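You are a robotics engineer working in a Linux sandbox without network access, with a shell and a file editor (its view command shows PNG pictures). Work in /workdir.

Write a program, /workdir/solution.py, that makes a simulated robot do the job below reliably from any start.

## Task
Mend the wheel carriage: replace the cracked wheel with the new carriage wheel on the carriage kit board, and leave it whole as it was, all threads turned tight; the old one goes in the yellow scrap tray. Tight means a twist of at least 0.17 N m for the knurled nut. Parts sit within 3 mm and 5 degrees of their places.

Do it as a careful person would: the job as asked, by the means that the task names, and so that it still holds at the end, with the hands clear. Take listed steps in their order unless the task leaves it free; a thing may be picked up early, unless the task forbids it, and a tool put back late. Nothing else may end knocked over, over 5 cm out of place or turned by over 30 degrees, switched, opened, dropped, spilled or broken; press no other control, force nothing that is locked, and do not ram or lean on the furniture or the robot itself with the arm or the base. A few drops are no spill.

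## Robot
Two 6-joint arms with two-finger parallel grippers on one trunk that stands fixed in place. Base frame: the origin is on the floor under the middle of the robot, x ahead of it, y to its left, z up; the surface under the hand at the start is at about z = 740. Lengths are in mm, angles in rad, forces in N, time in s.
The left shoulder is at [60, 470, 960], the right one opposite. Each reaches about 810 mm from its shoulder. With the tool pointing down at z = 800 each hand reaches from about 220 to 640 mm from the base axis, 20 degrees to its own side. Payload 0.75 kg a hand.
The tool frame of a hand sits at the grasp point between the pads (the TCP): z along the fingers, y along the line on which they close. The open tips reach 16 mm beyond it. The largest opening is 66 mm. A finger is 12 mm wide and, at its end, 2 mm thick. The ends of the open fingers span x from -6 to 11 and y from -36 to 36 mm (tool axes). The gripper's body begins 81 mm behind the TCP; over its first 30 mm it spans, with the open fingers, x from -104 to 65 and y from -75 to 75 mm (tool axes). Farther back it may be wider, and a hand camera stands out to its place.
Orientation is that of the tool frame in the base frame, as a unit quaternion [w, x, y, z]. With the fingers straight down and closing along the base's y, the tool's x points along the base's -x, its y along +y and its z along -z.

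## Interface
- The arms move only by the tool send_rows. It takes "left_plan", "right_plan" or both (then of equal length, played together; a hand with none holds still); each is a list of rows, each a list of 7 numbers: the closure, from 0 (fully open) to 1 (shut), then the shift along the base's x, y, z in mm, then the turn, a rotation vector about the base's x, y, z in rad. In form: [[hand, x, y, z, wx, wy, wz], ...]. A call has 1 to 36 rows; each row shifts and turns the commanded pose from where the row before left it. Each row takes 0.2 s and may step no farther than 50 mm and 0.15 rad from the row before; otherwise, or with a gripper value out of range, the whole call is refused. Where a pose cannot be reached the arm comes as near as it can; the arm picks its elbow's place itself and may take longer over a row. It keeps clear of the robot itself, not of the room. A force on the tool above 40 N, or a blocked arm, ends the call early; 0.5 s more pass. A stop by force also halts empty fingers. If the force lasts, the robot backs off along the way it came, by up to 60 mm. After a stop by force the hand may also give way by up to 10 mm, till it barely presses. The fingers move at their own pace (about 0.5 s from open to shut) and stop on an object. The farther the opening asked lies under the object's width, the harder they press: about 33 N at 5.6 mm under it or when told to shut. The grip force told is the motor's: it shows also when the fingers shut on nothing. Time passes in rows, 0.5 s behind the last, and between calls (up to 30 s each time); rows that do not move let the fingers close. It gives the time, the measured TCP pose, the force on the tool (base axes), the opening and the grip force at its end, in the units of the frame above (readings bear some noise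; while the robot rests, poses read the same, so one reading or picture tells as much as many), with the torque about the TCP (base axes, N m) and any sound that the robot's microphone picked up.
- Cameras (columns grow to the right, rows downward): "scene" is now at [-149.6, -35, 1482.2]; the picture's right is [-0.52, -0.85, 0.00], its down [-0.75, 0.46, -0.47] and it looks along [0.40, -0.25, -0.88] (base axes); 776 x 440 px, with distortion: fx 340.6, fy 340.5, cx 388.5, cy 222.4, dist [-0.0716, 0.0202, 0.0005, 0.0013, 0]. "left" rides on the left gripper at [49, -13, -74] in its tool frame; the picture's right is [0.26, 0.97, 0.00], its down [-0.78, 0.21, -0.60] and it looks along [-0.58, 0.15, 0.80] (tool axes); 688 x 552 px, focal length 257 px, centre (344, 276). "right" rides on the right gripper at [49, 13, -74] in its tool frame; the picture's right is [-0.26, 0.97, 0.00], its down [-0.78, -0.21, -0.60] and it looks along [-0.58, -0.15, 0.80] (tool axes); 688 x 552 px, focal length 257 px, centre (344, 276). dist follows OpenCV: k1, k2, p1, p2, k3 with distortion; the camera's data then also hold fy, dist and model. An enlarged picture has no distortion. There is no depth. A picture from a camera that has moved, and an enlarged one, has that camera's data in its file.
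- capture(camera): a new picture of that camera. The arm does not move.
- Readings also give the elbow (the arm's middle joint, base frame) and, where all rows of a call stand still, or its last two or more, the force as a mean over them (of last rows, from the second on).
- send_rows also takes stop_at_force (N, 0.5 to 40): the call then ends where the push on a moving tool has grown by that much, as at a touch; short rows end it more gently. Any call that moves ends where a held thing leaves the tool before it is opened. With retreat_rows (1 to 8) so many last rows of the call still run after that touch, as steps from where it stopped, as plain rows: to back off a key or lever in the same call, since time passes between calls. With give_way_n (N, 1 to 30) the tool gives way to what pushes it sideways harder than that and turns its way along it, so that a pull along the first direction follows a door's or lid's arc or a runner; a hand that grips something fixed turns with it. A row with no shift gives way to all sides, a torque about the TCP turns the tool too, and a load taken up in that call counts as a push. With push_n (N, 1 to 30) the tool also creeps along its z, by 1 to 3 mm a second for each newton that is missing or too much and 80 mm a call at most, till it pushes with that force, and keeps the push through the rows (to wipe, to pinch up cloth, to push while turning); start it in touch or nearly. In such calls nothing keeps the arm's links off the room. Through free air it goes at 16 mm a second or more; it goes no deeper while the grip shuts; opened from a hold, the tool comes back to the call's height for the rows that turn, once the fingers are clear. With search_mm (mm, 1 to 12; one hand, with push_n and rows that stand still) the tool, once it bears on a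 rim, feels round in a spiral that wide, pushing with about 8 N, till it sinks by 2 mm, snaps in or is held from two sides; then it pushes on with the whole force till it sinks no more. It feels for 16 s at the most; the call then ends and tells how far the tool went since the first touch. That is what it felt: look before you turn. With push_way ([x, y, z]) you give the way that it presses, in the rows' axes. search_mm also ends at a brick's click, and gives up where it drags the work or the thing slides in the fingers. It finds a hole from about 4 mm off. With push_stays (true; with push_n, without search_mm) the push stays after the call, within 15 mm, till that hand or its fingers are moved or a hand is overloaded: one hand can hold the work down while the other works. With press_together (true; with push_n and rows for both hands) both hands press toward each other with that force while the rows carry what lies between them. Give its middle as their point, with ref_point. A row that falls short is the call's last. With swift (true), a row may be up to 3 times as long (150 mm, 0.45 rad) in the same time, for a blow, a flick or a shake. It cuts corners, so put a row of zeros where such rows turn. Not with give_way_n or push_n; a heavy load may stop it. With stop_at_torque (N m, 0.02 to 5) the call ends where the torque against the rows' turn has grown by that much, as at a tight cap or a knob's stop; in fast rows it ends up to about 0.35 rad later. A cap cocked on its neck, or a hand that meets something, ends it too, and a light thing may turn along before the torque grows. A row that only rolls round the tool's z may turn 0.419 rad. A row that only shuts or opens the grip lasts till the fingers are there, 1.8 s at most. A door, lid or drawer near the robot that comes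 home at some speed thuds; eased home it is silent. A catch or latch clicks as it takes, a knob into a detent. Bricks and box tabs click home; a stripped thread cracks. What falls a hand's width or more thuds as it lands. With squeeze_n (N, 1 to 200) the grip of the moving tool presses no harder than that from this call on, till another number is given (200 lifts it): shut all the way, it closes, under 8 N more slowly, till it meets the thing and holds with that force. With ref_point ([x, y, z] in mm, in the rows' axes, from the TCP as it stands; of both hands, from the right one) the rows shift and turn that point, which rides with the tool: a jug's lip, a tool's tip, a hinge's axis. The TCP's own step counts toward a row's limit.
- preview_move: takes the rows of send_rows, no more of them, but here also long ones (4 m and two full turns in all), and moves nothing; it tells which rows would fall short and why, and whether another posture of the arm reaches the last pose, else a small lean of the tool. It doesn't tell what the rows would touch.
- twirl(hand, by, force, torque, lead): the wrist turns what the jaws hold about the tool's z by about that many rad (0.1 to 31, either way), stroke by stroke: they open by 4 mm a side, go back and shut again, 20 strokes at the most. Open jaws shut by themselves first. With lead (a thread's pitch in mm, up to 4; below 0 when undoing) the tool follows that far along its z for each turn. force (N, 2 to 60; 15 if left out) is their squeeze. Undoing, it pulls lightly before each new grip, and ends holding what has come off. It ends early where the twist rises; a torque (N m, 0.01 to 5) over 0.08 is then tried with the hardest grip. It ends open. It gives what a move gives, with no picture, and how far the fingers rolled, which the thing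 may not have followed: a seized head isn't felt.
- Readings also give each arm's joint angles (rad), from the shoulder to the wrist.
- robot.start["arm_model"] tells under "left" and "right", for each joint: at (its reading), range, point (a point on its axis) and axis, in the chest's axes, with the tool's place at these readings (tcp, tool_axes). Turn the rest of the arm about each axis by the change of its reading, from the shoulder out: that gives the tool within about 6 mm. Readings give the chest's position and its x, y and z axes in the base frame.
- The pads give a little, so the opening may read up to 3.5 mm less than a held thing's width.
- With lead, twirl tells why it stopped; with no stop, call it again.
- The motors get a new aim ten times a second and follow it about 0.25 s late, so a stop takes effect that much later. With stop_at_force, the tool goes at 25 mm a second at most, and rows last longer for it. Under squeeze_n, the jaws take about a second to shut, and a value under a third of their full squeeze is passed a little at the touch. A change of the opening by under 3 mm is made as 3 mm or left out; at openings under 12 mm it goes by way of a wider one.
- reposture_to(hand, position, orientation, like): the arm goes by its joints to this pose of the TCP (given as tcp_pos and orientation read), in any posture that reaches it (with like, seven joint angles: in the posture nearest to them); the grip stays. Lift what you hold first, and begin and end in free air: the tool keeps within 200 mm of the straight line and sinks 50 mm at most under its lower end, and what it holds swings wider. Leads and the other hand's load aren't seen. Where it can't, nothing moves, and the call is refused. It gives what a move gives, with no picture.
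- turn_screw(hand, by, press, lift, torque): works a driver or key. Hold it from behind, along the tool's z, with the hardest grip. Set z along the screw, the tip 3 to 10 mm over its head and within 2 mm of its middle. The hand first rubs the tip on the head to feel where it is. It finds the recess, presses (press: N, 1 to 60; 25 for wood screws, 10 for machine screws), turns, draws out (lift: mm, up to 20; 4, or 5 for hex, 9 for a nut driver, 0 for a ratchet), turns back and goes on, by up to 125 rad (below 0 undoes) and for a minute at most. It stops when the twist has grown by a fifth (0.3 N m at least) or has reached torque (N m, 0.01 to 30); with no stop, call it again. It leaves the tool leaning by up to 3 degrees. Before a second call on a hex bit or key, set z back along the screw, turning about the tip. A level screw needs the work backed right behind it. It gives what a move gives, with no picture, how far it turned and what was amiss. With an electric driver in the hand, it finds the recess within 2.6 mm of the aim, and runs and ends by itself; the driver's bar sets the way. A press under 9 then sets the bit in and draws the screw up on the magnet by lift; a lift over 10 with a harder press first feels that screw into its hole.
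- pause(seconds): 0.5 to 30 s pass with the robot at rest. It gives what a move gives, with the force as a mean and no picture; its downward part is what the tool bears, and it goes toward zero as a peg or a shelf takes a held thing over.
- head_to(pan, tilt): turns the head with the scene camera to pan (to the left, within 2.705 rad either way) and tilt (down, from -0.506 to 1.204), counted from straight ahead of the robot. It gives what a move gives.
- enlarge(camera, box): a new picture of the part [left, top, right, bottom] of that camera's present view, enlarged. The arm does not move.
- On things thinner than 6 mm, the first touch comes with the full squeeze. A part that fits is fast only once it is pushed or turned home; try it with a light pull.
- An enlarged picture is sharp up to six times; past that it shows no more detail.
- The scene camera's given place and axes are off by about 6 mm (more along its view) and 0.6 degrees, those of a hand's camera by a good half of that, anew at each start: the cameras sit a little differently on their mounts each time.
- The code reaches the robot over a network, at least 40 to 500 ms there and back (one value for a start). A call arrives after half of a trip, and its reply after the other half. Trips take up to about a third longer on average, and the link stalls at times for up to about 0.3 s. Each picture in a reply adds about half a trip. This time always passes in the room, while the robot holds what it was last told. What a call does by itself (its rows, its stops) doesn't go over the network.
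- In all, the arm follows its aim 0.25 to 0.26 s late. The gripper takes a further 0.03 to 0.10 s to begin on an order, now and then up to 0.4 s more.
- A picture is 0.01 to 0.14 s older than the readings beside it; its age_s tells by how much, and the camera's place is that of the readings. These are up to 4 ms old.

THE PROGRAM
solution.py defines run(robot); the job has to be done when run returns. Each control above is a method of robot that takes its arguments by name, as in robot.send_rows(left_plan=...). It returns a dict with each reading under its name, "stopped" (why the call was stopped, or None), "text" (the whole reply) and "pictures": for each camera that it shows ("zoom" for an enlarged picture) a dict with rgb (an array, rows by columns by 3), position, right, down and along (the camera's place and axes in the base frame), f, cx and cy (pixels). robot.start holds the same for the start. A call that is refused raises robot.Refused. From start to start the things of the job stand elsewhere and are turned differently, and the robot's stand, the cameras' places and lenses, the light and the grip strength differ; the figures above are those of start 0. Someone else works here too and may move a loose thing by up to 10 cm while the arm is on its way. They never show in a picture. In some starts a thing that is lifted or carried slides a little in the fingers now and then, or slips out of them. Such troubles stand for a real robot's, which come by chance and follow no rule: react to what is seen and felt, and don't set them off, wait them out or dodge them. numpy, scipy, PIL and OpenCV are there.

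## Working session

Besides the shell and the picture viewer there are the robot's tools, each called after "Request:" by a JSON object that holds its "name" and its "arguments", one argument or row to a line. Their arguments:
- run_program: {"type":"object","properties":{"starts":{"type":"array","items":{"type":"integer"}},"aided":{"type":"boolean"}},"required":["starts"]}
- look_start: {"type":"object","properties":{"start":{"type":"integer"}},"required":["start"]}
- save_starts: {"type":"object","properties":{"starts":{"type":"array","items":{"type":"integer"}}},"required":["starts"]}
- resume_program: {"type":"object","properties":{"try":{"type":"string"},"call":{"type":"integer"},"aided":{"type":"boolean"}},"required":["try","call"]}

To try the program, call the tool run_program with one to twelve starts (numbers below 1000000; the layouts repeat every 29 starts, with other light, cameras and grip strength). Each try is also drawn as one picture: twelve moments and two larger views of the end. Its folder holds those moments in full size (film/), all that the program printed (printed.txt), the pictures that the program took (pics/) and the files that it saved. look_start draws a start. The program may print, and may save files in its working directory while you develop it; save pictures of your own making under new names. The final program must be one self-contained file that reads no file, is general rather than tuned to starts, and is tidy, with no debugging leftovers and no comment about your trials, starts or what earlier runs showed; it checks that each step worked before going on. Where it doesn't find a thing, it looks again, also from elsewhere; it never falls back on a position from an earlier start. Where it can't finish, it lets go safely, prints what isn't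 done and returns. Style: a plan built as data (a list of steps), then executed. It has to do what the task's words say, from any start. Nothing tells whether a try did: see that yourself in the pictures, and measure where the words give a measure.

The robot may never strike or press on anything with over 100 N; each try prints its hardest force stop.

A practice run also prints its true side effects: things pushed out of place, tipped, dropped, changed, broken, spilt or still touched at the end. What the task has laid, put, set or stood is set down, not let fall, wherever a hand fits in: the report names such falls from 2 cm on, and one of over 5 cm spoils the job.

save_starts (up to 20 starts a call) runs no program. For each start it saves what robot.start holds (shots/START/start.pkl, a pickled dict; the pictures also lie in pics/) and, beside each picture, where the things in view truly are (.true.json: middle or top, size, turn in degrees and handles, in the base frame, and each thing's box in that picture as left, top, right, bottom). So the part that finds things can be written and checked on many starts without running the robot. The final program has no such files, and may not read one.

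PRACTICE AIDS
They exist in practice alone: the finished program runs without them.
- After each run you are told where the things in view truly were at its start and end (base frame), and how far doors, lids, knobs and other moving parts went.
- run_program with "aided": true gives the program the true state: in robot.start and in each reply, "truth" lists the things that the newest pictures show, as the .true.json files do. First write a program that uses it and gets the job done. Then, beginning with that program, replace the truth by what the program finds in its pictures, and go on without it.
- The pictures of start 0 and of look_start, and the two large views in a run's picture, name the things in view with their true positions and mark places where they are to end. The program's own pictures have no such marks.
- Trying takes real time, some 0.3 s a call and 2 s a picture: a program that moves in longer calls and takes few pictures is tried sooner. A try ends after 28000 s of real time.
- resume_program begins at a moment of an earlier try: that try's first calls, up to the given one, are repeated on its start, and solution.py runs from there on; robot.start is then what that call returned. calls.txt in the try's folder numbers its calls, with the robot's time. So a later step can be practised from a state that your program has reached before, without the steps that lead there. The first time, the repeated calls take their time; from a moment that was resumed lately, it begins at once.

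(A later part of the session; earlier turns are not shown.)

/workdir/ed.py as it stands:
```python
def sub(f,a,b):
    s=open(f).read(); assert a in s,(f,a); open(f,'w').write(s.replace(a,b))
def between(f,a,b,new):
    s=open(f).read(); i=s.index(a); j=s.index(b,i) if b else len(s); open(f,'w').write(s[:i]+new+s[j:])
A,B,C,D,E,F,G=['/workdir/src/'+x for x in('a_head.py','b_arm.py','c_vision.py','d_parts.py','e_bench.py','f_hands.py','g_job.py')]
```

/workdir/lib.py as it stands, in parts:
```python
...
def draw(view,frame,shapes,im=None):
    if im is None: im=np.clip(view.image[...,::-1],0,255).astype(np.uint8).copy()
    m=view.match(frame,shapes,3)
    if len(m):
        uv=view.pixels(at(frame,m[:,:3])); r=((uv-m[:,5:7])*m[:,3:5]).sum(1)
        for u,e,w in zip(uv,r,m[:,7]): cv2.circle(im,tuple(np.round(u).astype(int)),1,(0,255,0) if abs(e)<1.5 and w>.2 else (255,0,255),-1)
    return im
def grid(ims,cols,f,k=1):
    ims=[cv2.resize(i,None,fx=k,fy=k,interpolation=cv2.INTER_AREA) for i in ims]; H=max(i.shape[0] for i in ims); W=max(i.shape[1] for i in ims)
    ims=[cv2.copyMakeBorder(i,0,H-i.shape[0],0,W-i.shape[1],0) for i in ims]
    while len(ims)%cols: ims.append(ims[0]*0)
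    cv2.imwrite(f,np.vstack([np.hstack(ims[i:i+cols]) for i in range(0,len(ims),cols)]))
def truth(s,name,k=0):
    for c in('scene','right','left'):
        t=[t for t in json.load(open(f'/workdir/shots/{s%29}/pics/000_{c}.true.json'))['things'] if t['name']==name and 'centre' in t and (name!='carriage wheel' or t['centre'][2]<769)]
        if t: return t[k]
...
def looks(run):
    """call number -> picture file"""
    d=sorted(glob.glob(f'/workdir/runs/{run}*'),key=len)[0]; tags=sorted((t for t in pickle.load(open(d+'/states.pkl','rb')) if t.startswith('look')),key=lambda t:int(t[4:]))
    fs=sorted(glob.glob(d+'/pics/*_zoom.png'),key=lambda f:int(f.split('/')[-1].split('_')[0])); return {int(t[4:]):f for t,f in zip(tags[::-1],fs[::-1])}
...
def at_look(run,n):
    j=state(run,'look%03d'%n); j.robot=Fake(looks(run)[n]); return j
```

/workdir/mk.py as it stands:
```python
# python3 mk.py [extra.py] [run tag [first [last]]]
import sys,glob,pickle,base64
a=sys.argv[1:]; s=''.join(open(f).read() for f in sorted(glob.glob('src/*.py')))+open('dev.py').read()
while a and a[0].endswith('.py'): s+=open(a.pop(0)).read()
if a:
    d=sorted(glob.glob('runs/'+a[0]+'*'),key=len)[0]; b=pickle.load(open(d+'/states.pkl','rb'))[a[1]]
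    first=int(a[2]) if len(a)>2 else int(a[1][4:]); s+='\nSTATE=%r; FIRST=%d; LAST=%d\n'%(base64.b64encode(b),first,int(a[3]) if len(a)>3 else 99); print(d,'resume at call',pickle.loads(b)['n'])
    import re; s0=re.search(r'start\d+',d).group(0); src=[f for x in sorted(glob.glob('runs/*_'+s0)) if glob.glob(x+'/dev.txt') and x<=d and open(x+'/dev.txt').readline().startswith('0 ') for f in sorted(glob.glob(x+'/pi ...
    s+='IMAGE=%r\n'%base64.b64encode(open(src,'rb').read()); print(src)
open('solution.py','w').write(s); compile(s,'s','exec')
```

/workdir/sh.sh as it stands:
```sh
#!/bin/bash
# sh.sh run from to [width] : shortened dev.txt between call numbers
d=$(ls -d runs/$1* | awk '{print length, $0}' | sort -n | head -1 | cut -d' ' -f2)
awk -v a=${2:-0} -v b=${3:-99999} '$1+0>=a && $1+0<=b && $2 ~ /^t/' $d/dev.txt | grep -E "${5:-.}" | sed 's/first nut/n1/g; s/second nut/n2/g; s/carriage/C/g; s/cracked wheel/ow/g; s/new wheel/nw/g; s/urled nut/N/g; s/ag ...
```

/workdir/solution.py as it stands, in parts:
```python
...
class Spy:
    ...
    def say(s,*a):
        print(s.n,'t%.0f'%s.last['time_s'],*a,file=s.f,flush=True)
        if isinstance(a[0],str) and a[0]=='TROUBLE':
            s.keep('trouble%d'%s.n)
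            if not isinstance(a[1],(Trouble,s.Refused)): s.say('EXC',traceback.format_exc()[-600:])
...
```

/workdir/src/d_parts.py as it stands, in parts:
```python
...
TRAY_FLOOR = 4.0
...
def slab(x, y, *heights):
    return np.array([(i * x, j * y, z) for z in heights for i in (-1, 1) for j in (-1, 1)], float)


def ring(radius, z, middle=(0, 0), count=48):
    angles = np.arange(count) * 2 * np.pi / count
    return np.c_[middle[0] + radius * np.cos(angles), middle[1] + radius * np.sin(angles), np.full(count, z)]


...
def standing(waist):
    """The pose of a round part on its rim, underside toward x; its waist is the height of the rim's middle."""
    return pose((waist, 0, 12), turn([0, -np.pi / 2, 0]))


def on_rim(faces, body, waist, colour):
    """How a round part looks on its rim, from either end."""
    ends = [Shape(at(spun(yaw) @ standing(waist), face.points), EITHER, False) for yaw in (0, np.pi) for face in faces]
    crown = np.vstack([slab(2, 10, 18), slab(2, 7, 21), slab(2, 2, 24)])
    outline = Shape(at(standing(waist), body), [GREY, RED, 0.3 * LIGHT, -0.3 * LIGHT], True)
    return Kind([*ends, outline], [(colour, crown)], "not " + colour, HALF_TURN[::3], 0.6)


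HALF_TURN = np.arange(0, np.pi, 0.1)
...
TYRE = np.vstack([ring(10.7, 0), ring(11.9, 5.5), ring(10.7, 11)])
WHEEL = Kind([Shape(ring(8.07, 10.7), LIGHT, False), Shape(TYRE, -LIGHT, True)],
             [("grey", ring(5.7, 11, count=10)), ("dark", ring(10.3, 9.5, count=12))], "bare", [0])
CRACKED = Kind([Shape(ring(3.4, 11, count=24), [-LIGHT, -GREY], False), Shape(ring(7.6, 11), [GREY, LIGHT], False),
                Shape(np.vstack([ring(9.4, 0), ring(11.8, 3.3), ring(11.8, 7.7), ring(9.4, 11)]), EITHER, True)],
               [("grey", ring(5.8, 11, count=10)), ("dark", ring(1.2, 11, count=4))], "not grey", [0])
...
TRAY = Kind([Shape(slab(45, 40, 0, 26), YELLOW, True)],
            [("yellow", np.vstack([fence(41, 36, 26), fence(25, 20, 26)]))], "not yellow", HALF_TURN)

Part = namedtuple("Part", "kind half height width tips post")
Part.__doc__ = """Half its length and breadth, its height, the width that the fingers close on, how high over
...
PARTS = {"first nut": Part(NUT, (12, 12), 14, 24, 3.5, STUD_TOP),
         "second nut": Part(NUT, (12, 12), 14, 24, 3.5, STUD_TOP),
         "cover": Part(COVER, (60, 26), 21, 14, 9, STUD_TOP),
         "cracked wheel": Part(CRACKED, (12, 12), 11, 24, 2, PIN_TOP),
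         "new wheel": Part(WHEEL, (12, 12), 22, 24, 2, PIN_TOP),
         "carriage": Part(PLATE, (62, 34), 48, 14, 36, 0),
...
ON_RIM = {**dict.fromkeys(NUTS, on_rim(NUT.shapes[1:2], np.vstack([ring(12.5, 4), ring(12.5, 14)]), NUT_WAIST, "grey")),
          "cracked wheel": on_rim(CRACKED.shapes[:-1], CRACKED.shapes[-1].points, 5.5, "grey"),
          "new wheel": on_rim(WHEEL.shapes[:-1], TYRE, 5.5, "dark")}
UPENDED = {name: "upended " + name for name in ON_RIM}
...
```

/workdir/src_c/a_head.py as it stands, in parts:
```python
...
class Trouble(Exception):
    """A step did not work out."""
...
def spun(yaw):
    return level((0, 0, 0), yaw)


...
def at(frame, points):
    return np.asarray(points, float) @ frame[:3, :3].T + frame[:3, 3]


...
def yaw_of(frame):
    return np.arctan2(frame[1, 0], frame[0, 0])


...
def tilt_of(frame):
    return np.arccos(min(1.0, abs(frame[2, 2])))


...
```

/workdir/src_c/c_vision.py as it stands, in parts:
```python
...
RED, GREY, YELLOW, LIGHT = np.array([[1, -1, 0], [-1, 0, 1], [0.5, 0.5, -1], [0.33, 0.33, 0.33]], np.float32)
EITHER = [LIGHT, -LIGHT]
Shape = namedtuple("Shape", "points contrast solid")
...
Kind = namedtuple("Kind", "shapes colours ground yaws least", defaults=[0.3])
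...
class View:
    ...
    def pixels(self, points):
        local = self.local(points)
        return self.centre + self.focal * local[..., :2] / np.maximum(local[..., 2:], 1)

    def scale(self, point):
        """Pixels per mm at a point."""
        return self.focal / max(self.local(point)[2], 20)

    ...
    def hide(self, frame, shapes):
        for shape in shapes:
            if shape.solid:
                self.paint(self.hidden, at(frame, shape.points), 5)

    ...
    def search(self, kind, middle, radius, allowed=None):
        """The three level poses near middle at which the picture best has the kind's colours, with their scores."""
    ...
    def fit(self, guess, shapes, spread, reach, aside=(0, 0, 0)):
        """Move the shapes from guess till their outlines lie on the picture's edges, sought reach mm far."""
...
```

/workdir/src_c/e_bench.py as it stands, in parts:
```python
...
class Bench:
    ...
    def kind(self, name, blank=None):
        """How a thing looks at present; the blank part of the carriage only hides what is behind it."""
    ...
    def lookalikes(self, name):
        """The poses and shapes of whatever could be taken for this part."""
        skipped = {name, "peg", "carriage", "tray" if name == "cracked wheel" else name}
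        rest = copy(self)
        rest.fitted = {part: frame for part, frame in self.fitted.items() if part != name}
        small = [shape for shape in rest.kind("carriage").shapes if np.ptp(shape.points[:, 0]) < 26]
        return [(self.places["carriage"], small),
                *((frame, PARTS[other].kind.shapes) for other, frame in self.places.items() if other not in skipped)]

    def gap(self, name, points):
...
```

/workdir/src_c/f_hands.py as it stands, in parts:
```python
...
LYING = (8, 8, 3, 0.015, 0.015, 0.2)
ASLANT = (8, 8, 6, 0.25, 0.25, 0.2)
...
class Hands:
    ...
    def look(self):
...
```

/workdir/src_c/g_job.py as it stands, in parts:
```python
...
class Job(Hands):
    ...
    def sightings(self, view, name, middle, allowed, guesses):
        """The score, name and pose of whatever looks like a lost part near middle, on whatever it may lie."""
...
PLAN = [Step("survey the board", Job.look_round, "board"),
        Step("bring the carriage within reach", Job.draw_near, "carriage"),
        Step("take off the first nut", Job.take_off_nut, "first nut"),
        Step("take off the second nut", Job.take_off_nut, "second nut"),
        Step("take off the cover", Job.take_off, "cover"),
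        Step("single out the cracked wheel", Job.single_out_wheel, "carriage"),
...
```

View /workdir/v/a.png

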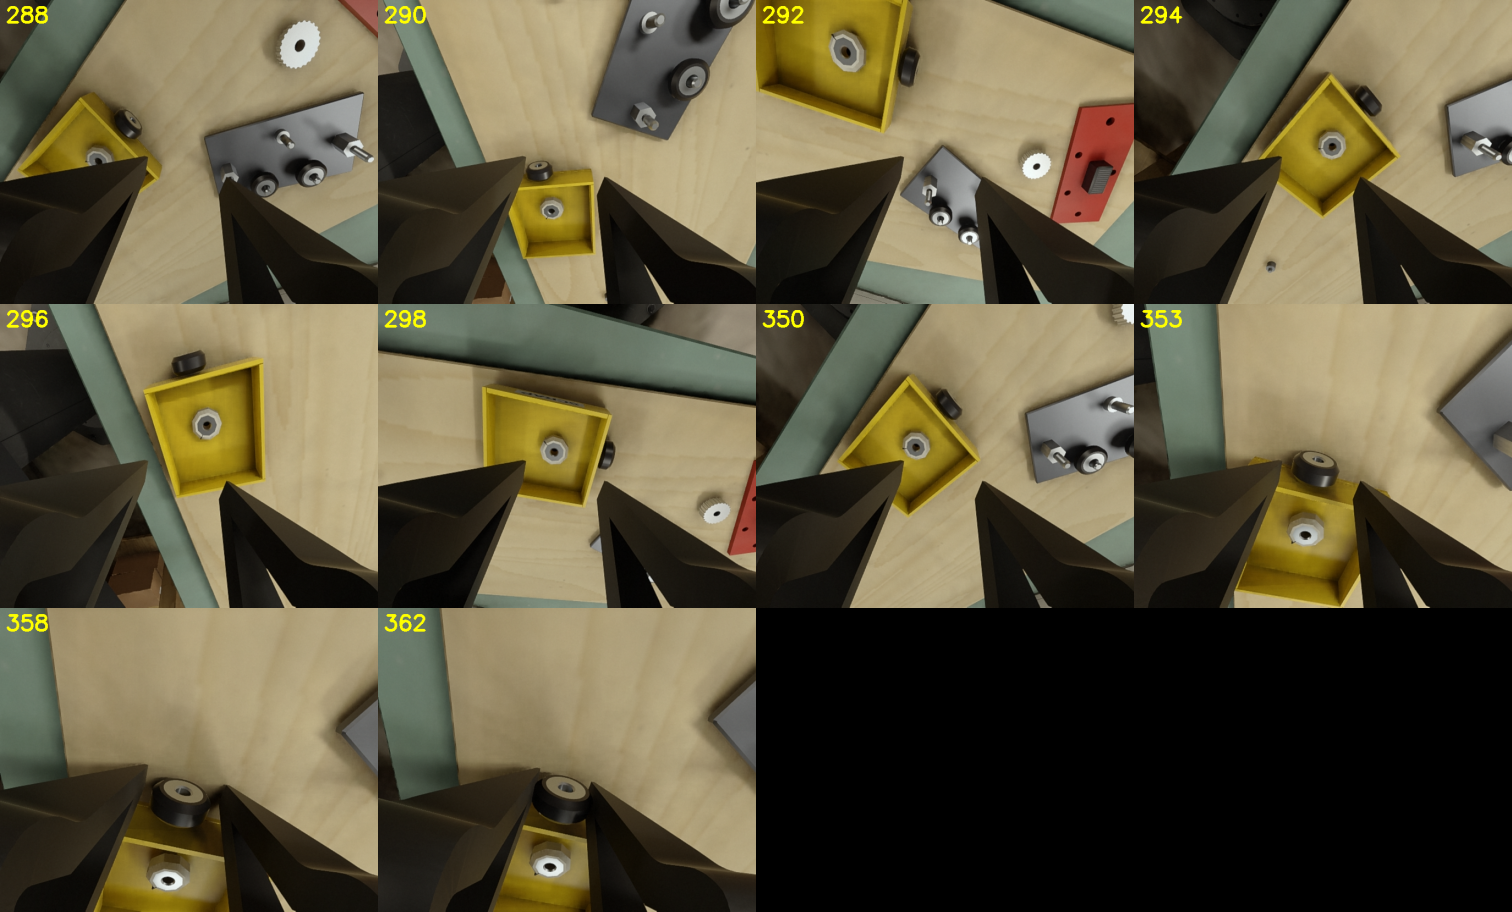

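```bash
cd /workdir && cat > t56.py <<'E'
from lib import *
import sys
def test(run,ns,mid):
    L=looks(run); ims=[]
    for n in ns:
        if n not in L: continue
        out=[]
        for mode in (0,1):
            j=at_look(run,n); j.robot.say=lambda *a:None; v=j.look(); b=j.bench; name='new wheel'
            for frame,shapes in b.lookalikes(name):
                if mode and shapes is TRAY.shapes: shapes=[Shape(slab(30,25,4,15),None,True)]
                v.hide(frame,shapes)
            v.hide(b.places['carriage'],b.kind('carriage').shapes)
            f=j.sightings(v,UPENDED[name],np.array(mid,float),None,[])
            s=v.search(ON_RIM[name],np.array(mid,float),105)
            f.sort(key=lambda x:-x[0]); out.append('%.2f%s '%(s[0][0],s[0][1][:2,3].round())+' '.join('%.2f%s'%(x[0],x[2][:3,3].round()) for x in f[:2]))
        print(n,' || '.join(out))
        im=cv2.imread(L[n]); im[v.hidden>0]//=2; cv2.putText(im,str(n),(10,40),0,1.3,(0,255,255),3); ims.append(im)
    return ims
test('050_start18',range(288,311),(343,0,752))
ims=test('049_start13',range(348,390),(350,-23,752))
grid(ims,6,'v/a.png',0.37)
E
python3 t56.py
```

```text
288 0.69[295. -24.]  || 0.71[295. -24.] 0.77[341.  10. 751.] 0.58[341.   9. 752.]
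290 0.47[265.  90.]  || 0.61[343.  15.] 0.72[341.  12. 752.] 0.60[342.  12. 752.]
292 0.51[340.  12.]  || 0.77[340.  12.] 0.70[341.   9. 752.] 0.67[341.   9. 753.]
294 0.59[340.  12.] 0.60[343.  12. 752.] || 0.78[340.  12.] 0.61[343.  11. 752.]
296 0.57[343.  15.] 0.67[342.  13. 752.] || 0.71[343.  15.] 0.63[342.  12. 752.]
298 0.66[253.   3.]  || 0.71[292. -75.] 
300 0.31[400.  57.]  || 0.32[352.  18.] 
302 0.30[400.  60.]  || 0.30[400.  60.] 
304 0.27[442.  33.]  || 0.27[442.  33.] 
306 0.47[343.  12.]  || 0.74[343.  12.] 0.61[342.   9. 752.] 0.57[342.   9. 752.]
308 0.51[343.  15.]  || 0.77[343.  15.] 0.54[341.  10. 752.] 0.46[341.  11. 752.]
310 0.47[340.  12.]  || 0.65[340.  12.] 0.61[341.  10. 753.] 0.61[341.  11. 752.]
348 0.62[293.  28.]  || 0.65[290.  13.] 
350 0.45[257.  61.]  || 0.83[281. -32.] 
352 0.60[245.  64.]  || 0.87[338. -26.] 0.41[341. -31. 753.]
354 0.63[290.  16.]  || 0.69[290.  10.] 
356 0.44[281. -29.]  || 0.86[281. -32.] 
358 0.60[245.  61.]  || 0.86[341. -26.] 0.44[341. -31. 752.]
360 0.66[284.  46.]  || 0.69[272. -35.] 
362 0.59[293.  40.]  || 0.74[341. -29.] 
364 0.54[278.  13.]  || 0.62[263. -53.] 
366 0.65[296.  37.]  || 0.65[296.  37.] 
368 0.39[287. -17.]  || 0.69[287. -20.] 
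370 0.25[359.  73.]  || 0.25[359.  73.] 
372 0.58[ 245. -116.]  || 0.85[338. -29.] 
374 0.62[ 254. -119.]  || 0.70[341. -26.] 
376 0.58[ 278. -110.]  || 0.76[ 278. -107.] 
378 0.30[434.  55.]  || 0.30[434.  55.] 
380 0.29[440.  58.]  || 0.29[440.  58.] 
382 0.30[431.  52.]  || 0.30[431.  52.] 
384 0.31[425.  52.]  || 0.69[347. -29.] 0.47[345. -33. 753.] 0.42[345. -33. 752.]
386 0.51[269.   4.]  || 0.51[269.   4.] 
388 0.37[347. -29.]  || 0.76[344. -29.] 0.49[346. -34. 753.]
```

View /workdir/v/a.png

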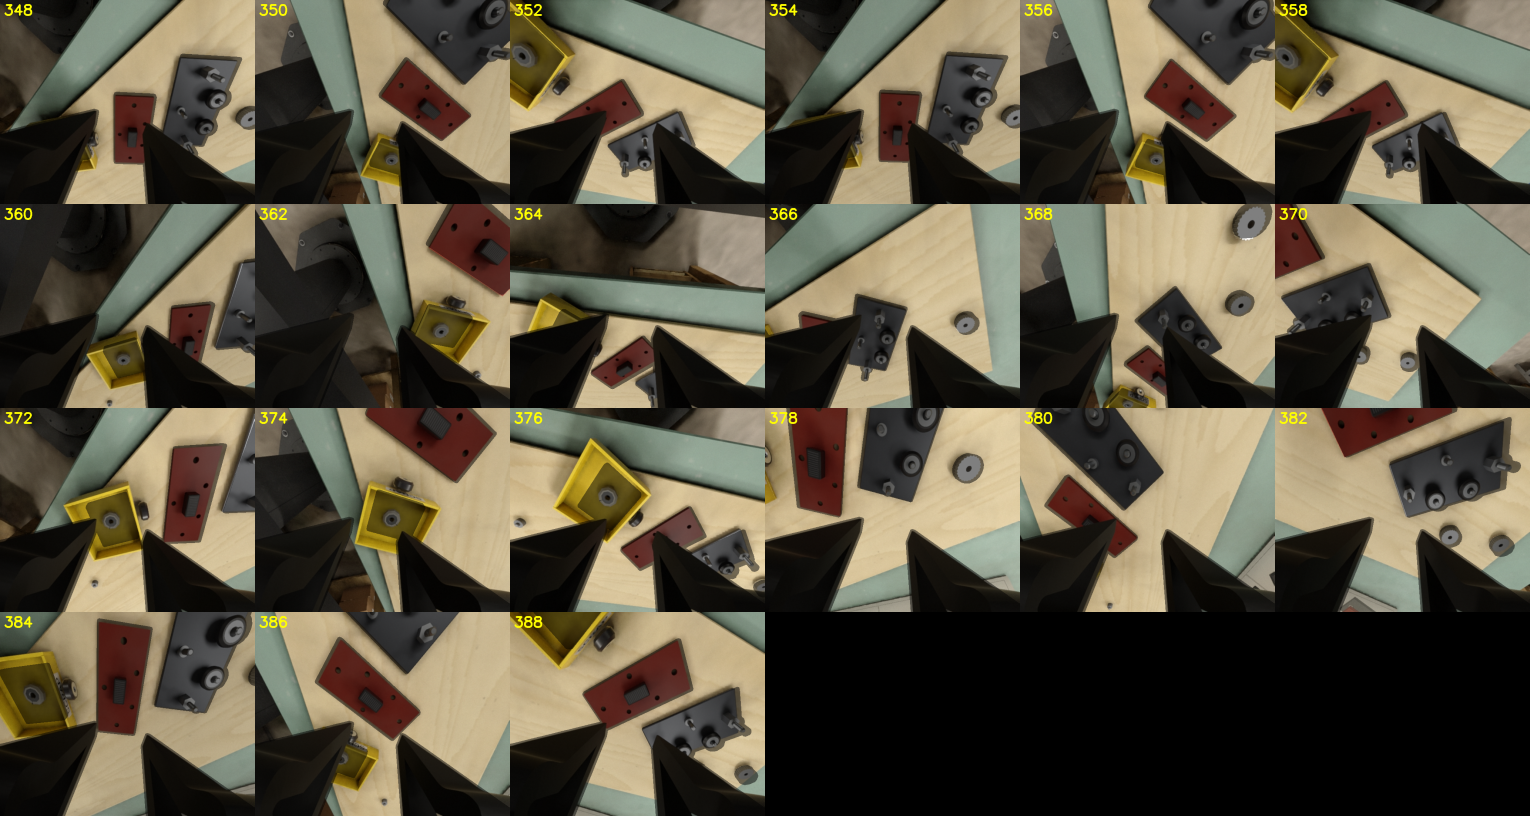

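```bash
cd /workdir && cat > t57.py <<'E'
from lib import *
ims=[]
for run,ns,mid in (('049_start13',(352,362,372,374,384,388),(345,-28,752)),('050_start18',(288,290,292,294,296,306),(342,11,752))):
  row=[];row2=[]
  for n in ns:
    j=at_look(run,n); j.robot.say=lambda *a:None; v=j.look(); b=j.bench; name='new wheel'
    for frame,shapes in b.lookalikes(name):
        if shapes is TRAY.shapes: shapes=[Shape(slab(30,25,4,15),None,True)]
        v.hide(frame,shapes)
    k=ON_RIM[name]; s,g=v.search(k,np.array(mid,float),15)[0]
    fits=[v.fit(g@spun(y),k.shapes,LYING,6) for y in (0,-.4,.4)]; f=max(fits,key=merit)
    fa=max([v.fit(g@spun(y),k.shapes,ASLANT,6) for y in (0,-.4,.4)],key=merit)
    print(n,'%.2f'%s,np.degrees(yaw_of(g)).round(),['%.2f/%d'%(x.score,x.edges) for x in fits],f.frame[:3,3],np.degrees(yaw_of(f.frame)).round(),'aslant %.2f/%d'%(fa.score,fa.edges),np.degrees(tilt_of(fa.frame)).round(), 'scale %.1f'%v.scale(g[:3,3]))
    c=v.pixels(g[:3,3]+[0,0,12]).astype(int).clip(50,[v.image.shape[1]-50,v.image.shape[0]-50])
    for r,im in ((row,v.image[...,::-1].clip(0,255).astype(np.uint8)),(row2,draw(v,f.frame,k.shapes))): r.append(cv2.resize(im[c[1]-50:c[1]+50,c[0]-50:c[0]+50],(250,250),interpolation=cv2.INTER_CUBIC))
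  ims+=row+row2
grid(ims,6,'v/a.png')
E
python3 t57.py
```

```text
352 0.85 69.0 ['0.41/24', '0.54/21', '0.36/22'] [340.55 -31.63 752.42] 47.0 aslant 0.51/31 8.0 scale 2.1
362 0.70 34.0 ['0.40/12', '0.38/11', '0.55/17'] [341.74 -33.55 752.31] 53.0 aslant 0.67/24 9.0 scale 2.0
372 0.83 69.0 ['0.46/16', '0.37/13', '0.34/12'] [339.77 -29.37 752.26] 72.0 aslant 0.46/25 13.0 scale 2.0
374 0.73 69.0 ['0.55/22', '0.46/18', '0.42/25'] [343.9  -33.07 752.57] 68.0 aslant 0.48/30 7.0 scale 2.2
384 0.69 69.0 ['0.30/17', '0.47/27', '0.42/24'] [345.36 -31.7  752.22] 42.0 aslant 0.48/28 4.0 scale 2.1
388 0.70 69.0 ['0.45/24', '0.41/21', '0.39/21'] [345.87 -33.77 752.52] 72.0 aslant 0.66/33 3.0 scale 2.6
288 0.71 86.0 ['0.77/49', '0.55/34', '0.75/48'] [340.99  10.44 750.84] 90.0 aslant 0.86/54 1.0 scale 2.2
290 0.64 86.0 ['0.72/36', '0.58/29', '0.62/33'] [340.9   11.94 751.73] 84.0 aslant 0.73/38 5.0 scale 2.0
292 0.74 86.0 ['0.65/31', '0.68/32', '0.60/29'] [340.9    8.63 752.35] 84.0 aslant 0.71/34 2.0 scale 2.4
294 0.62 69.0 ['0.51/21', '0.30/13', '0.51/21'] [343.06  11.1  751.75] 79.0 aslant 0.85/35 6.0 scale 2.3
296 0.67 86.0 ['0.51/23', '0.42/19', '0.63/29'] [341.79  12.27 751.86] 98.0 aslant 0.80/37 5.0 scale 2.4
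306 0.71 86.0 ['0.59/29', '0.57/28', '0.61/30'] [341.98   9.11 751.66] 93.0 aslant 0.65/31 3.0 scale 2.5
```

View /workdir/v/a.png

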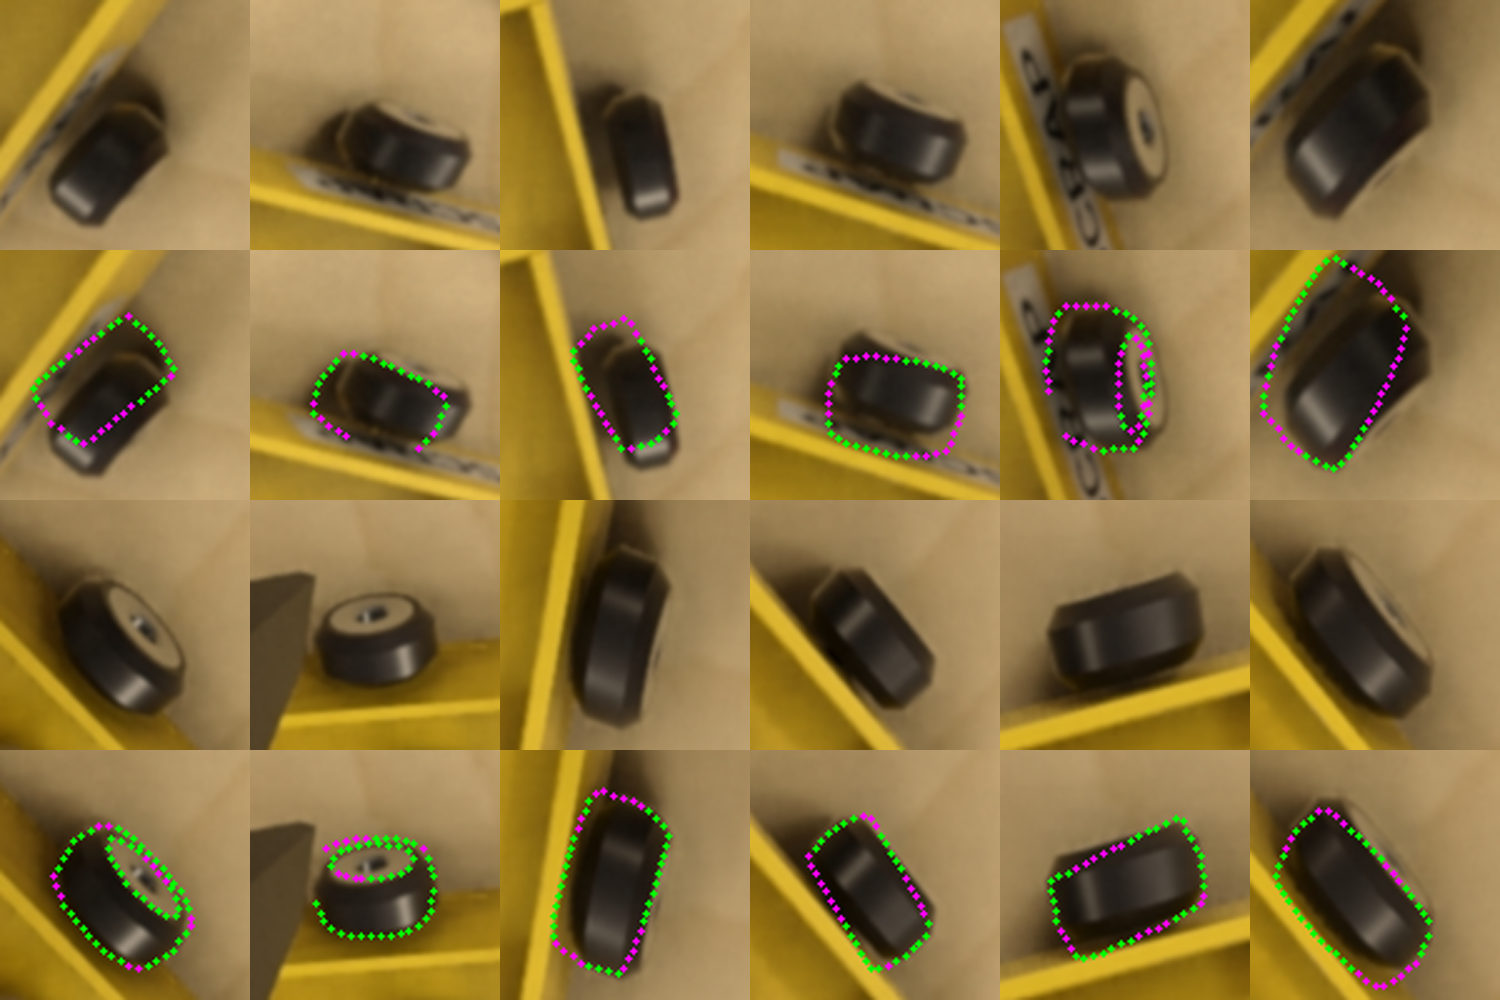

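```bash
cd /workdir && cat > t58.py <<'E'
from lib import *
cases=[]
for run,ns,mid in (('049_start13',(352,362,372,374,384,388),(345,-28,752)),('050_start18',(288,290,292,294,296,306,350),(342,11,752)),('049_start13',(457,459,461,489,495,499,509),(541,-302,752))):
  for n in ns:
    j=at_look(run,n); j.robot.say=lambda *a:None; v=j.look(); b=j.bench; name='new wheel'
    for frame,shapes in b.lookalikes(name):
        if shapes is TRAY.shapes: shapes=[Shape(slab(30,25,4,15),None,True)]
        v.hide(frame,shapes)
    cases.append((v,)+v.search(ON_RIM[name],np.array(mid,float),15)[0])
print('search',' '.join('%7.2f'%c[1] for c in cases))
def body(e,r,c): return np.vstack([ring(e,0),ring(r,c),ring(r,11-c),ring(e,11)])
best=None
for tag,bd in (('old',TYRE),('ch',body(9.4,11.8,3.3)),('ch2',body(9.6,12,2.5)),('ch3',body(9.0,11.8,2.5))):
  for ct,con in (('mix',None),('dark',-LIGHT),('grey',GREY),('dg',[GREY,-0.3*LIGHT])):
    k=on_rim(WHEEL.shapes[:-1],bd,5.5,'dark')
    if con is not None: k.shapes[-1]=k.shapes[-1]._replace(contrast=con)
    out=[max([v.fit(g@spun(y),k.shapes,LYING,6) for y in (0,-.4,.4)],key=lambda f:f.score) for v,s,g in cases]
    print('%4s %4s'%(tag,ct),' '.join('%.2f/%2d'%(f.score,f.edges) for f in out),'mean true %.2f'%np.mean([f.score for f in out[:13]]))
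E
python3 t58.py
```

```text
search    0.85    0.70    0.83    0.73    0.69    0.70    0.71    0.64    0.74    0.62    0.67    0.71    0.40    0.14    0.25    0.19    0.27    0.27    0.25    0.17
 old  mix 0.54/21 0.55/17 0.46/16 0.55/22 0.47/27 0.45/24 0.77/49 0.72/36 0.68/32 0.51/21 0.63/29 0.61/30 0.00/ 0 0.82/37 0.63/26 0.67/31 0.74/31 0.63/27 0.68/30 0.78/29 mean true 0.53
 old dark 0.46/18 0.62/18 0.46/16 0.68/27 0.72/46 0.53/28 0.81/52 0.88/44 0.65/31 0.68/28 0.65/30 0.63/31 0.00/ 0 0.31/14 0.46/19 0.41/19 0.33/14 0.34/15 0.45/20 0.54/20 mean true 0.60
 old grey 0.51/20 0.52/16 0.40/14 0.55/22 0.41/24 0.43/23 0.77/49 0.72/36 0.68/32 0.51/21 0.63/29 0.61/30 0.00/ 0 0.82/37 0.61/25 0.61/28 0.79/33 0.63/27 0.64/28 0.84/31 mean true 0.52
 old   dg 0.54/21 0.55/17 0.46/16 0.55/22 0.38/22 0.45/24 0.77/49 0.72/36 0.68/32 0.51/21 0.63/29 0.61/30 0.00/ 0 0.80/36 0.56/23 0.67/31 0.81/34 0.65/28 0.66/29 0.84/31 mean true 0.53
  ch  mix 0.57/21 0.57/27 0.50/17 0.49/18 0.70/44 0.54/27 0.89/55 0.90/45 0.63/29 0.64/25 0.77/34 0.62/29 0.00/ 0 0.70/30 0.62/24 0.73/32 0.85/34 0.78/32 0.67/28 0.77/27 mean true 0.60
  ch dark 0.74/28 0.53/25 0.52/17 0.53/20 0.83/52 0.62/30 0.94/59 0.88/45 0.50/23 0.74/29 0.84/37 0.54/26 0.00/ 0 0.37/16 0.42/17 0.36/16 0.32/13 0.36/15 0.38/16 0.49/17 mean true 0.63
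  ch grey 0.45/26 0.50/13 0.39/13 0.45/26 0.68/43 0.52/26 0.89/55 0.90/45 0.63/29 0.64/25 0.77/34 0.62/29 0.00/ 0 0.79/34 0.56/22 0.64/29 0.85/34 0.78/32 0.69/29 0.71/25 mean true 0.57
  ch   dg 0.57/21 0.57/27 0.50/17 0.52/30 0.68/43 0.52/26 0.89/55 0.90/45 0.63/29 0.64/25 0.77/34 0.62/29 0.00/ 0 0.77/33 0.56/22 0.64/29 0.82/33 0.78/32 0.67/28 0.71/25 mean true 0.60
 ch2  mix 0.59/22 0.48/16 0.46/16 0.41/16 0.61/39 0.48/24 0.81/51 0.88/44 0.57/27 0.54/22 0.60/27 0.62/30 0.00/ 0 0.64/28 0.60/24 0.67/30 0.78/32 0.69/29 0.65/28 0.75/27 mean true 0.54
 ch2 dark 0.69/27 0.52/26 0.51/18 0.56/22 0.64/41 0.43/23 0.84/53 0.86/44 0.51/24 0.62/25 0.80/36 0.54/26 0.00/ 0 0.34/15 0.41/17 0.36/16 0.31/13 0.30/13 0.40/17 0.44/16 mean true 0.58
 ch2 grey 0.54/20 0.48/16 0.40/14 0.47/18 0.58/37 0.44/24 0.81/51 0.88/44 0.60/28 0.54/22 0.60/27 0.62/30 0.00/ 0 0.75/33 0.57/23 0.62/28 0.76/31 0.81/34 0.65/28 0.67/24 mean true 0.54
 ch2   dg 0.54/20 0.48/16 0.46/16 0.45/17 0.59/38 0.43/23 0.81/51 0.88/44 0.60/28 0.54/22 0.60/27 0.62/30 0.00/ 0 0.75/33 0.57/23 0.64/29 0.76/31 0.81/34 0.65/28 0.75/27 mean true 0.54
 ch3  mix 0.58/21 0.46/12 0.47/16 0.41/24 0.68/43 0.49/24 0.78/49 0.88/44 0.60/27 0.51/20 0.73/32 0.57/27 0.00/ 0 0.70/30 0.62/25 0.68/30 0.80/32 0.73/30 0.69/29 0.72/26 mean true 0.55
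 ch3 dark 0.68/26 0.55/27 0.50/17 0.55/21 0.75/47 0.58/28 0.84/53 0.84/42 0.52/24 0.74/29 0.86/38 0.55/26 0.00/ 0 0.37/16 0.40/16 0.36/16 0.32/13 0.33/14 0.43/18 0.49/17 mean true 0.61
 ch3 grey 0.58/21 0.48/23 0.44/15 0.38/22 0.57/36 0.52/26 0.78/49 0.88/44 0.55/26 0.51/20 0.73/32 0.57/27 0.00/ 0 0.72/31 0.59/23 0.67/30 0.78/31 0.79/33 0.67/28 0.80/28 mean true 0.54
 ch3   dg 0.58/21 0.46/12 0.41/14 0.41/24 0.57/36 0.52/26 0.78/49 0.88/44 0.55/26 0.51/20 0.73/32 0.57/27 0.00/ 0 0.72/31 0.60/24 0.64/29 0.75/30 0.76/32 0.67/28 0.77/27 mean true 0.54
```

```bash
cd /workdir && cat > p_b.py <<'E'
from ed import *
sub(D,'''    outline = Shape(at(standing(waist), body), [GREY, RED, 0.3 * LIGHT, -0.3 * LIGHT], True)
    return Kind([*ends, outline], [(colour, crown)], "not " + colour, HALF_TURN[::3], 0.6)
''','''    contrast = -LIGHT if colour == "dark" else [GREY, RED, 0.3 * LIGHT, -0.3 * LIGHT]
    outline = Shape(at(standing(waist), body), contrast, True)
    return Kind([*ends, outline], [(colour, crown)], "not " + colour, HALF_TURN[::3], 0.6)
''')
sub(D,'''WHEEL = Kind(''','''TREAD = np.vstack([ring(9.4, 0), ring(11.8, 3.3), ring(11.8, 7.7), ring(9.4, 11)])
WHEEL = Kind(''')
sub(D,'''                Shape(np.vstack([ring(9.4, 0), ring(11.8, 3.3), ring(11.8, 7.7), ring(9.4, 11)]), EITHER, True)],''','''                Shape(TREAD, EITHER, True)],''')
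sub(D,'CRACKED.shapes[-1].points, 5.5, "grey")','TREAD, 5.5, "grey")')
sub(D,'WHEEL.shapes[:-1], TYRE, 5.5, "dark")','WHEEL.shapes[:-1], TREAD, 5.5, "dark")')
sub(D,'''"not yellow", HALF_TURN)
''','''"not yellow", HALF_TURN)
SCRAP = [Shape(slab(30, 25, TRAY_FLOOR, 15), None, True)]
''')
sub(E,'''        return [(self.places["carriage"], small),
                *((frame, PARTS[other].kind.shapes) for other, frame in self.places.items() if other not in skipped)]
''','''        return [(self.places["carriage"], small), *((frame, SCRAP if other == "tray" else PARTS[other].kind.shapes)
                                                    for other, frame in self.places.items() if other not in skipped)]
''')
E
python3 p_b.py && cat > e55.py <<'E'

_carry=carry_out
def carry_out(job,step):
    if step is PLAN[FIRST]:
        def first(job,name,done=[]):
            if not done: done.append(1); raise Trouble('resumed')
            return step.action(job,name)
        return _carry(job,step._replace(action=first))
    return _carry(job,step)
E
python3 mk.py e55.py 049_start13 trouble333 7 8
```

```text
runs/049_start13 resume at call 333
runs/049_start13/pics/005_zoom.png
```

Request:
{"name": "resume_program", "arguments": {
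  "try": "049_start13",
  "call": 333,
  "aided": true
}}

```text
start 13: the program ran to its end; ended at 1059 s after 185 calls; force stops 0; side effects: none; picture: runs/051_start13/film.png
truly, at the start (base frame, mm): carriage plate middle [473.0, 60.0, 776.0], turned -48.0 degrees; carriage wheel middle [473.0, 87.0, 772.0], turned -48.0 degrees; carriage wheel middle [500.0, 57.0, 772.0], turned -48.0 degrees; carriage wheel middle [383.0, -189.0, 766.0], turned -94.0 degrees; carriage cover middle [473.0, 60.0, 789.0], turned -48.0 degrees; knurled nut middle [441.0, 95.0, 792.0], turned -48.0 degrees; knurled nut middle [505.0, 24.0, 792.0], turned -48.0 degrees; cracked wheel middle [459.0, 47.0, 772.0], turned -48.0 degrees; yellow scrap tray top [327.0, -69.0, 756.0], turned 147.0 degrees; scrap tray middle [327.0, -69.0, 765.0], turned 147.0 degrees; carriage kit board middle [433.0, -52.0, 752.0], turned -94.0 degrees
truly, at the end (base frame, mm): carriage plate middle [414.0, 113.0, 776.0], turned -46.0 degrees; carriage wheel middle [414.0, 139.0, 772.0], turned -46.0 degrees; carriage wheel middle [441.0, 110.0, 772.0], turned -46.0 degrees; carriage wheel middle [401.0, 100.0, 772.0], turned 18.0 degrees; carriage cover middle [388.0, 22.0, 762.0], turned -46.0 degrees; knurled nut middle [457.0, 244.0, 759.0], turned -5.0 degrees; knurled nut middle [480.0, 164.0, 759.0], turned -88.0 degrees; cracked wheel middle [325.0, -63.0, 761.0], turned -62.0 degrees; yellow scrap tray top [327.0, -69.0, 756.0], turned 147.0 degrees; carriage kit board middle [433.0, -52.0, 752.0], turned -94.0 degrees; scrap tray middle [327.0, -69.0, 765.0], turned 147.0 degrees; leaflet middle [765.0, -39.0, 873.0], turned -103.0 degrees; turntable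 kit board middle [675.0, 180.0, 522.0], turned 180.0 degrees
Trying to fit the new wheel: resumed
Trying to fit the new wheel: the upended new wheel is not where it was
```

```bash
cd /workdir && ./sh.sh 051_start13 333 600 200 | grep -v -E "spot |\[\]$|pick (n1|n2|cover)" | head -70; python3 mk.py e55.py 049_start9 trouble211 4 5
```

```text
333 === step 7 fit the nw
333 TROUBLE resumed
352 sight upended nw [314. 69. 752.] [('0.60/34', [341.0, -30.0, 753.0])]
358 sight upended nw [314. 69. 752.] [('0.55/32', [341.0, -30.0, 753.0])]
368 sight nw [330. -67. 752.] [('0.39/29', [347.0, -32.0, 752.0])]
368 sight upended nw [330. -67. 752.] [('0.63/24', [343.0, -32.0, 752.0])]
370 sight upended nw [330. -67. 752.] [('0.61/30', [346.0, -32.0, 752.0])]
384 sight nw [431. -38. 752.] [('0.36/24', [346.0, -34.0, 752.0])]
384 sight upended nw [431. -38. 752.] [('0.47/28', [346.0, -31.0, 752.0]), ('0.76/47', [347.0, -30.0, 752.0])]
388 sight nw [431. -38. 752.] [('0.27/26', [347.0, -32.0, 752.0])]
388 sight upended nw [431. -38. 752.] [('0.49/25', [341.0, -31.0, 752.0]), ('0.52/27', [341.0, -30.0, 752.0])]
428 pick upended nw 0.62 [0.5 0.33 0.5 0.33 0.16 0.17 0.16 0.17 0.17 0.16 0.17 0.16 0.14 0.16 0.14 0.16 0.5 0.33 0.5 0.33 0.18 0.23 0.18 0.23 0.17 0.25 0.17 0.25 0.16 0.23 0.16 0.23] 17 [344.9 -31.13 
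428 TROUBLE the upended nw is not where it was
442 sight nw [347. -30. 752.] [('0.42/28', [347.0, -32.0, 752.0]), ('0.45/30', [347.0, -32.0, 752.0])]
442 sight upended nw [347. -30. 752.] [('0.56/30', [346.0, -31.0, 752.0]), ('0.73/40', [347.0, -30.0, 752.0])]
446 sight upended nw [347. -30. 752.] [('0.44/24', [341.0, -30.0, 752.0])]
448 sight nw [347. -30. 752.] [('0.47/31', [347.0, -32.0, 752.0]), ('0.48/32', [347.0, -32.0, 752.0])]
448 sight upended nw [347. -30. 752.] [('0.51/28', [346.0, -32.0, 752.0]), ('0.56/30', [346.0, -32.0, 752.0])]
450 sight upended nw [347. -30. 752.] [('0.67/24', [346.0, -31.0, 751.0])]
452 sight nw [431. -38. 752.] [('0.45/32', [347.0, -33.0, 751.0])]
452 sight upended nw [431. -38. 752.] [('0.42/28', [347.0, -31.0, 752.0]), ('0.78/51', [348.0, -30.0, 751.0])]
456 sight nw [431. -38. 752.] [('0.29/28', [348.0, -34.0, 752.0]), ('0.31/29', [348.0, -34.0, 752.0])]
456 sight upended nw [431. -38. 752.] [('0.45/24', [342.0, -32.0, 752.0]), ('0.56/27', [348.0, -32.0, 751.0])]
460 sight upended nw [345. 55. 752.] [('0.85/35', [347.0, -30.0, 752.0])]
462 pick upended nw 0.59 [0.38 0.5 0.38 0.5 0.67 0.65 0.67 0.65] 36 [346.17 -30.01 751.17] moved [-1.15 0.12 -0.54] yaw -124.0
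462 roll 0.0
465 see upended nw 0.79/70 [0.02 0.19 -0.75] [-0. 0. -0.2]
467 see upended nw 0.86/93 [-0.43 0.08 0.13] [-0.1 0.1 0.1]
468 pinch upended nw 22.9 [0.48 0. 23.43]
470 see upended nw 0.86/75 [0.03 -0.04 0.25] [-0.1 0.1 -0.2]
470 facing 0.9999940848347924
475 see upended nw 0.95/82 [0.03 0.07 0.21] [-0.2 0.2 0.]
478 put upended nw [0.21 -1.06 0.34] [-0.5 0.9 3.9]
481 see upended nw 0.98/92 [-1.41 1.25 0.54] [-0.1 0.1 0.2]
490 pick C 0.89 [0.99 0.99 0.99] 321 [413.29 107.25 752.21] moved [2.71 -0.48 -0.23] yaw -46.2
490 pick nw 0.07 [0. 0.] 0 [352.38 193.76 752.49] moved [0. 0. 0.] yaw 55.9
492 pick nw 0.85 [1. 1. 1.] 75 [354.37 194.46 753.77] moved [1.99 0.7 1.27] yaw 0.1
492 pick nw 0.89 [1. 1. 1.] 76 [354.37 194.58 754.32] moved [-0. 0.12 0.56] yaw -0.0
492 roll 0.0
495 see nw 0.77/81 [-1.12 0.6 -0.85] [0. 0.1 -1.4]
497 see nw 0.69/84 [-0.17 -0.07 -0.44] [0. 0.1 -0.3]
498 pinch nw 22.6 [0.5 0. 17.61]
500 see nw 0.74/71 [-0.19 0.01 0.08] [0.2 0.3 0.3]
503 pick C 0.68 [1. 1. 1.] 259 [412.08 106.99 752.3] moved [-1.21 -0.26 0.09] yaw -46.2
507 see nw 0.73/70 [-0.03 0.01 0.03] [0.1 0.1 0.] C 1.00/275 [-0.09 0.47 0.3] [-0.1 -0.1 0.] local [0.18 -18.51 38.23]
507 miss [-0.47 -0.22 -1.73] -0.00 above 4.7 tilt 0.6
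510 see nw 0.74/70 [0.04 -0.04 -0.08] [-0. -0. 0.2] C 0.99/286 [-0.41 -0.14 -0.1] [-0.1 -0. -0.1] local [-0.88 -18.63 29.83]
510 miss [0.34 -0.89 6.67] -0.00 above -3.7 tilt 1.1
515 see nw 0.77/72 [-0.09 0.12 -0.1] [0.4 0.4 0.3] C 0.98/307 [0.1 0.14 -0.43] [-0.1 -0. 0.] local [-0.94 -18.68 15.37]
515 lowered 15.36659436421553 [-2.4 2.3 -1.1]
518 see C 0.99/317 [0.27 -0.12 0.2] [-0.1 -0.1 -0.] nw 0.72/76 [0.11 0.42 -0.69] [-0. 0. 0.1] local [-0.23 -18.63 14.68]
518 === end
runs/049_start9 resume at call 211
runs/049_start9/pics/004_zoom.png
```

Request:
{"name": "resume_program", "arguments": {
  "try": "049_start9",
  "call": 211,
  "aided": true
}}

```text
start 9: the program ran to its end; ended at 458 s after 45 calls; force stops 0; side effects: none; picture: runs/052_start9/film.png
truly, at the start (base frame, mm): carriage plate middle [442.0, 41.0, 776.0], turned -97.0 degrees; carriage wheel middle [347.0, -220.0, 766.0], turned -91.0 degrees; carriage cover middle [442.0, 41.0, 789.0], turned -97.0 degrees; knurled nut middle [448.0, 88.0, 792.0], turned -97.0 degrees; knurled nut middle [437.0, -7.0, 792.0], turned -97.0 degrees; cracked wheel middle [424.0, 43.0, 772.0], turned -97.0 degrees; yellow scrap tray top [428.0, -216.0, 756.0], turned -122.0 degrees; carriage kit board middle [390.0, -81.0, 752.0], turned -91.0 degrees; scrap tray middle [428.0, -216.0, 765.0], turned -122.0 degrees; leaflet middle [694.0, 32.0, 873.0], turned -84.0 degrees
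truly, at the end (base frame, mm): carriage plate middle [400.0, 79.0, 776.0], turned -101.0 degrees; carriage wheel middle [421.0, 96.0, 772.0], turned -98.0 degrees; carriage wheel middle [414.0, 56.0, 772.0], turned -101.0 degrees; carriage wheel middle [347.0, -220.0, 766.0], turned -91.0 degrees; carriage cover middle [498.0, 128.0, 762.0], turned -96.0 degrees; knurled nut middle [416.0, 188.0, 759.0], turned 21.0 degrees; knurled nut middle [327.0, 115.0, 759.0], turned -143.0 degrees; cracked wheel middle [382.0, 82.0, 772.0], turned -101.0 degrees; yellow scrap tray top [428.0, -216.0, 756.0], turned -122.0 degrees; leaflet middle [694.0, 32.0, 873.0], turned -84.0 degrees; carriage kit board middle [390.0, -81.0, 752.0], turned -91.0 degrees; scrap tray middle [428.0, -216.0, 765.0], turned -122.0 degrees
Trying to take off the cover: resumed
```

```bash
cd /workdir && python3 fin.py && cp solution.py final_d.py && rm -rf src_d && cp -r src src_d && grep -c "say(" solution.py
```

```text
1514 lines; too long: []
0
```

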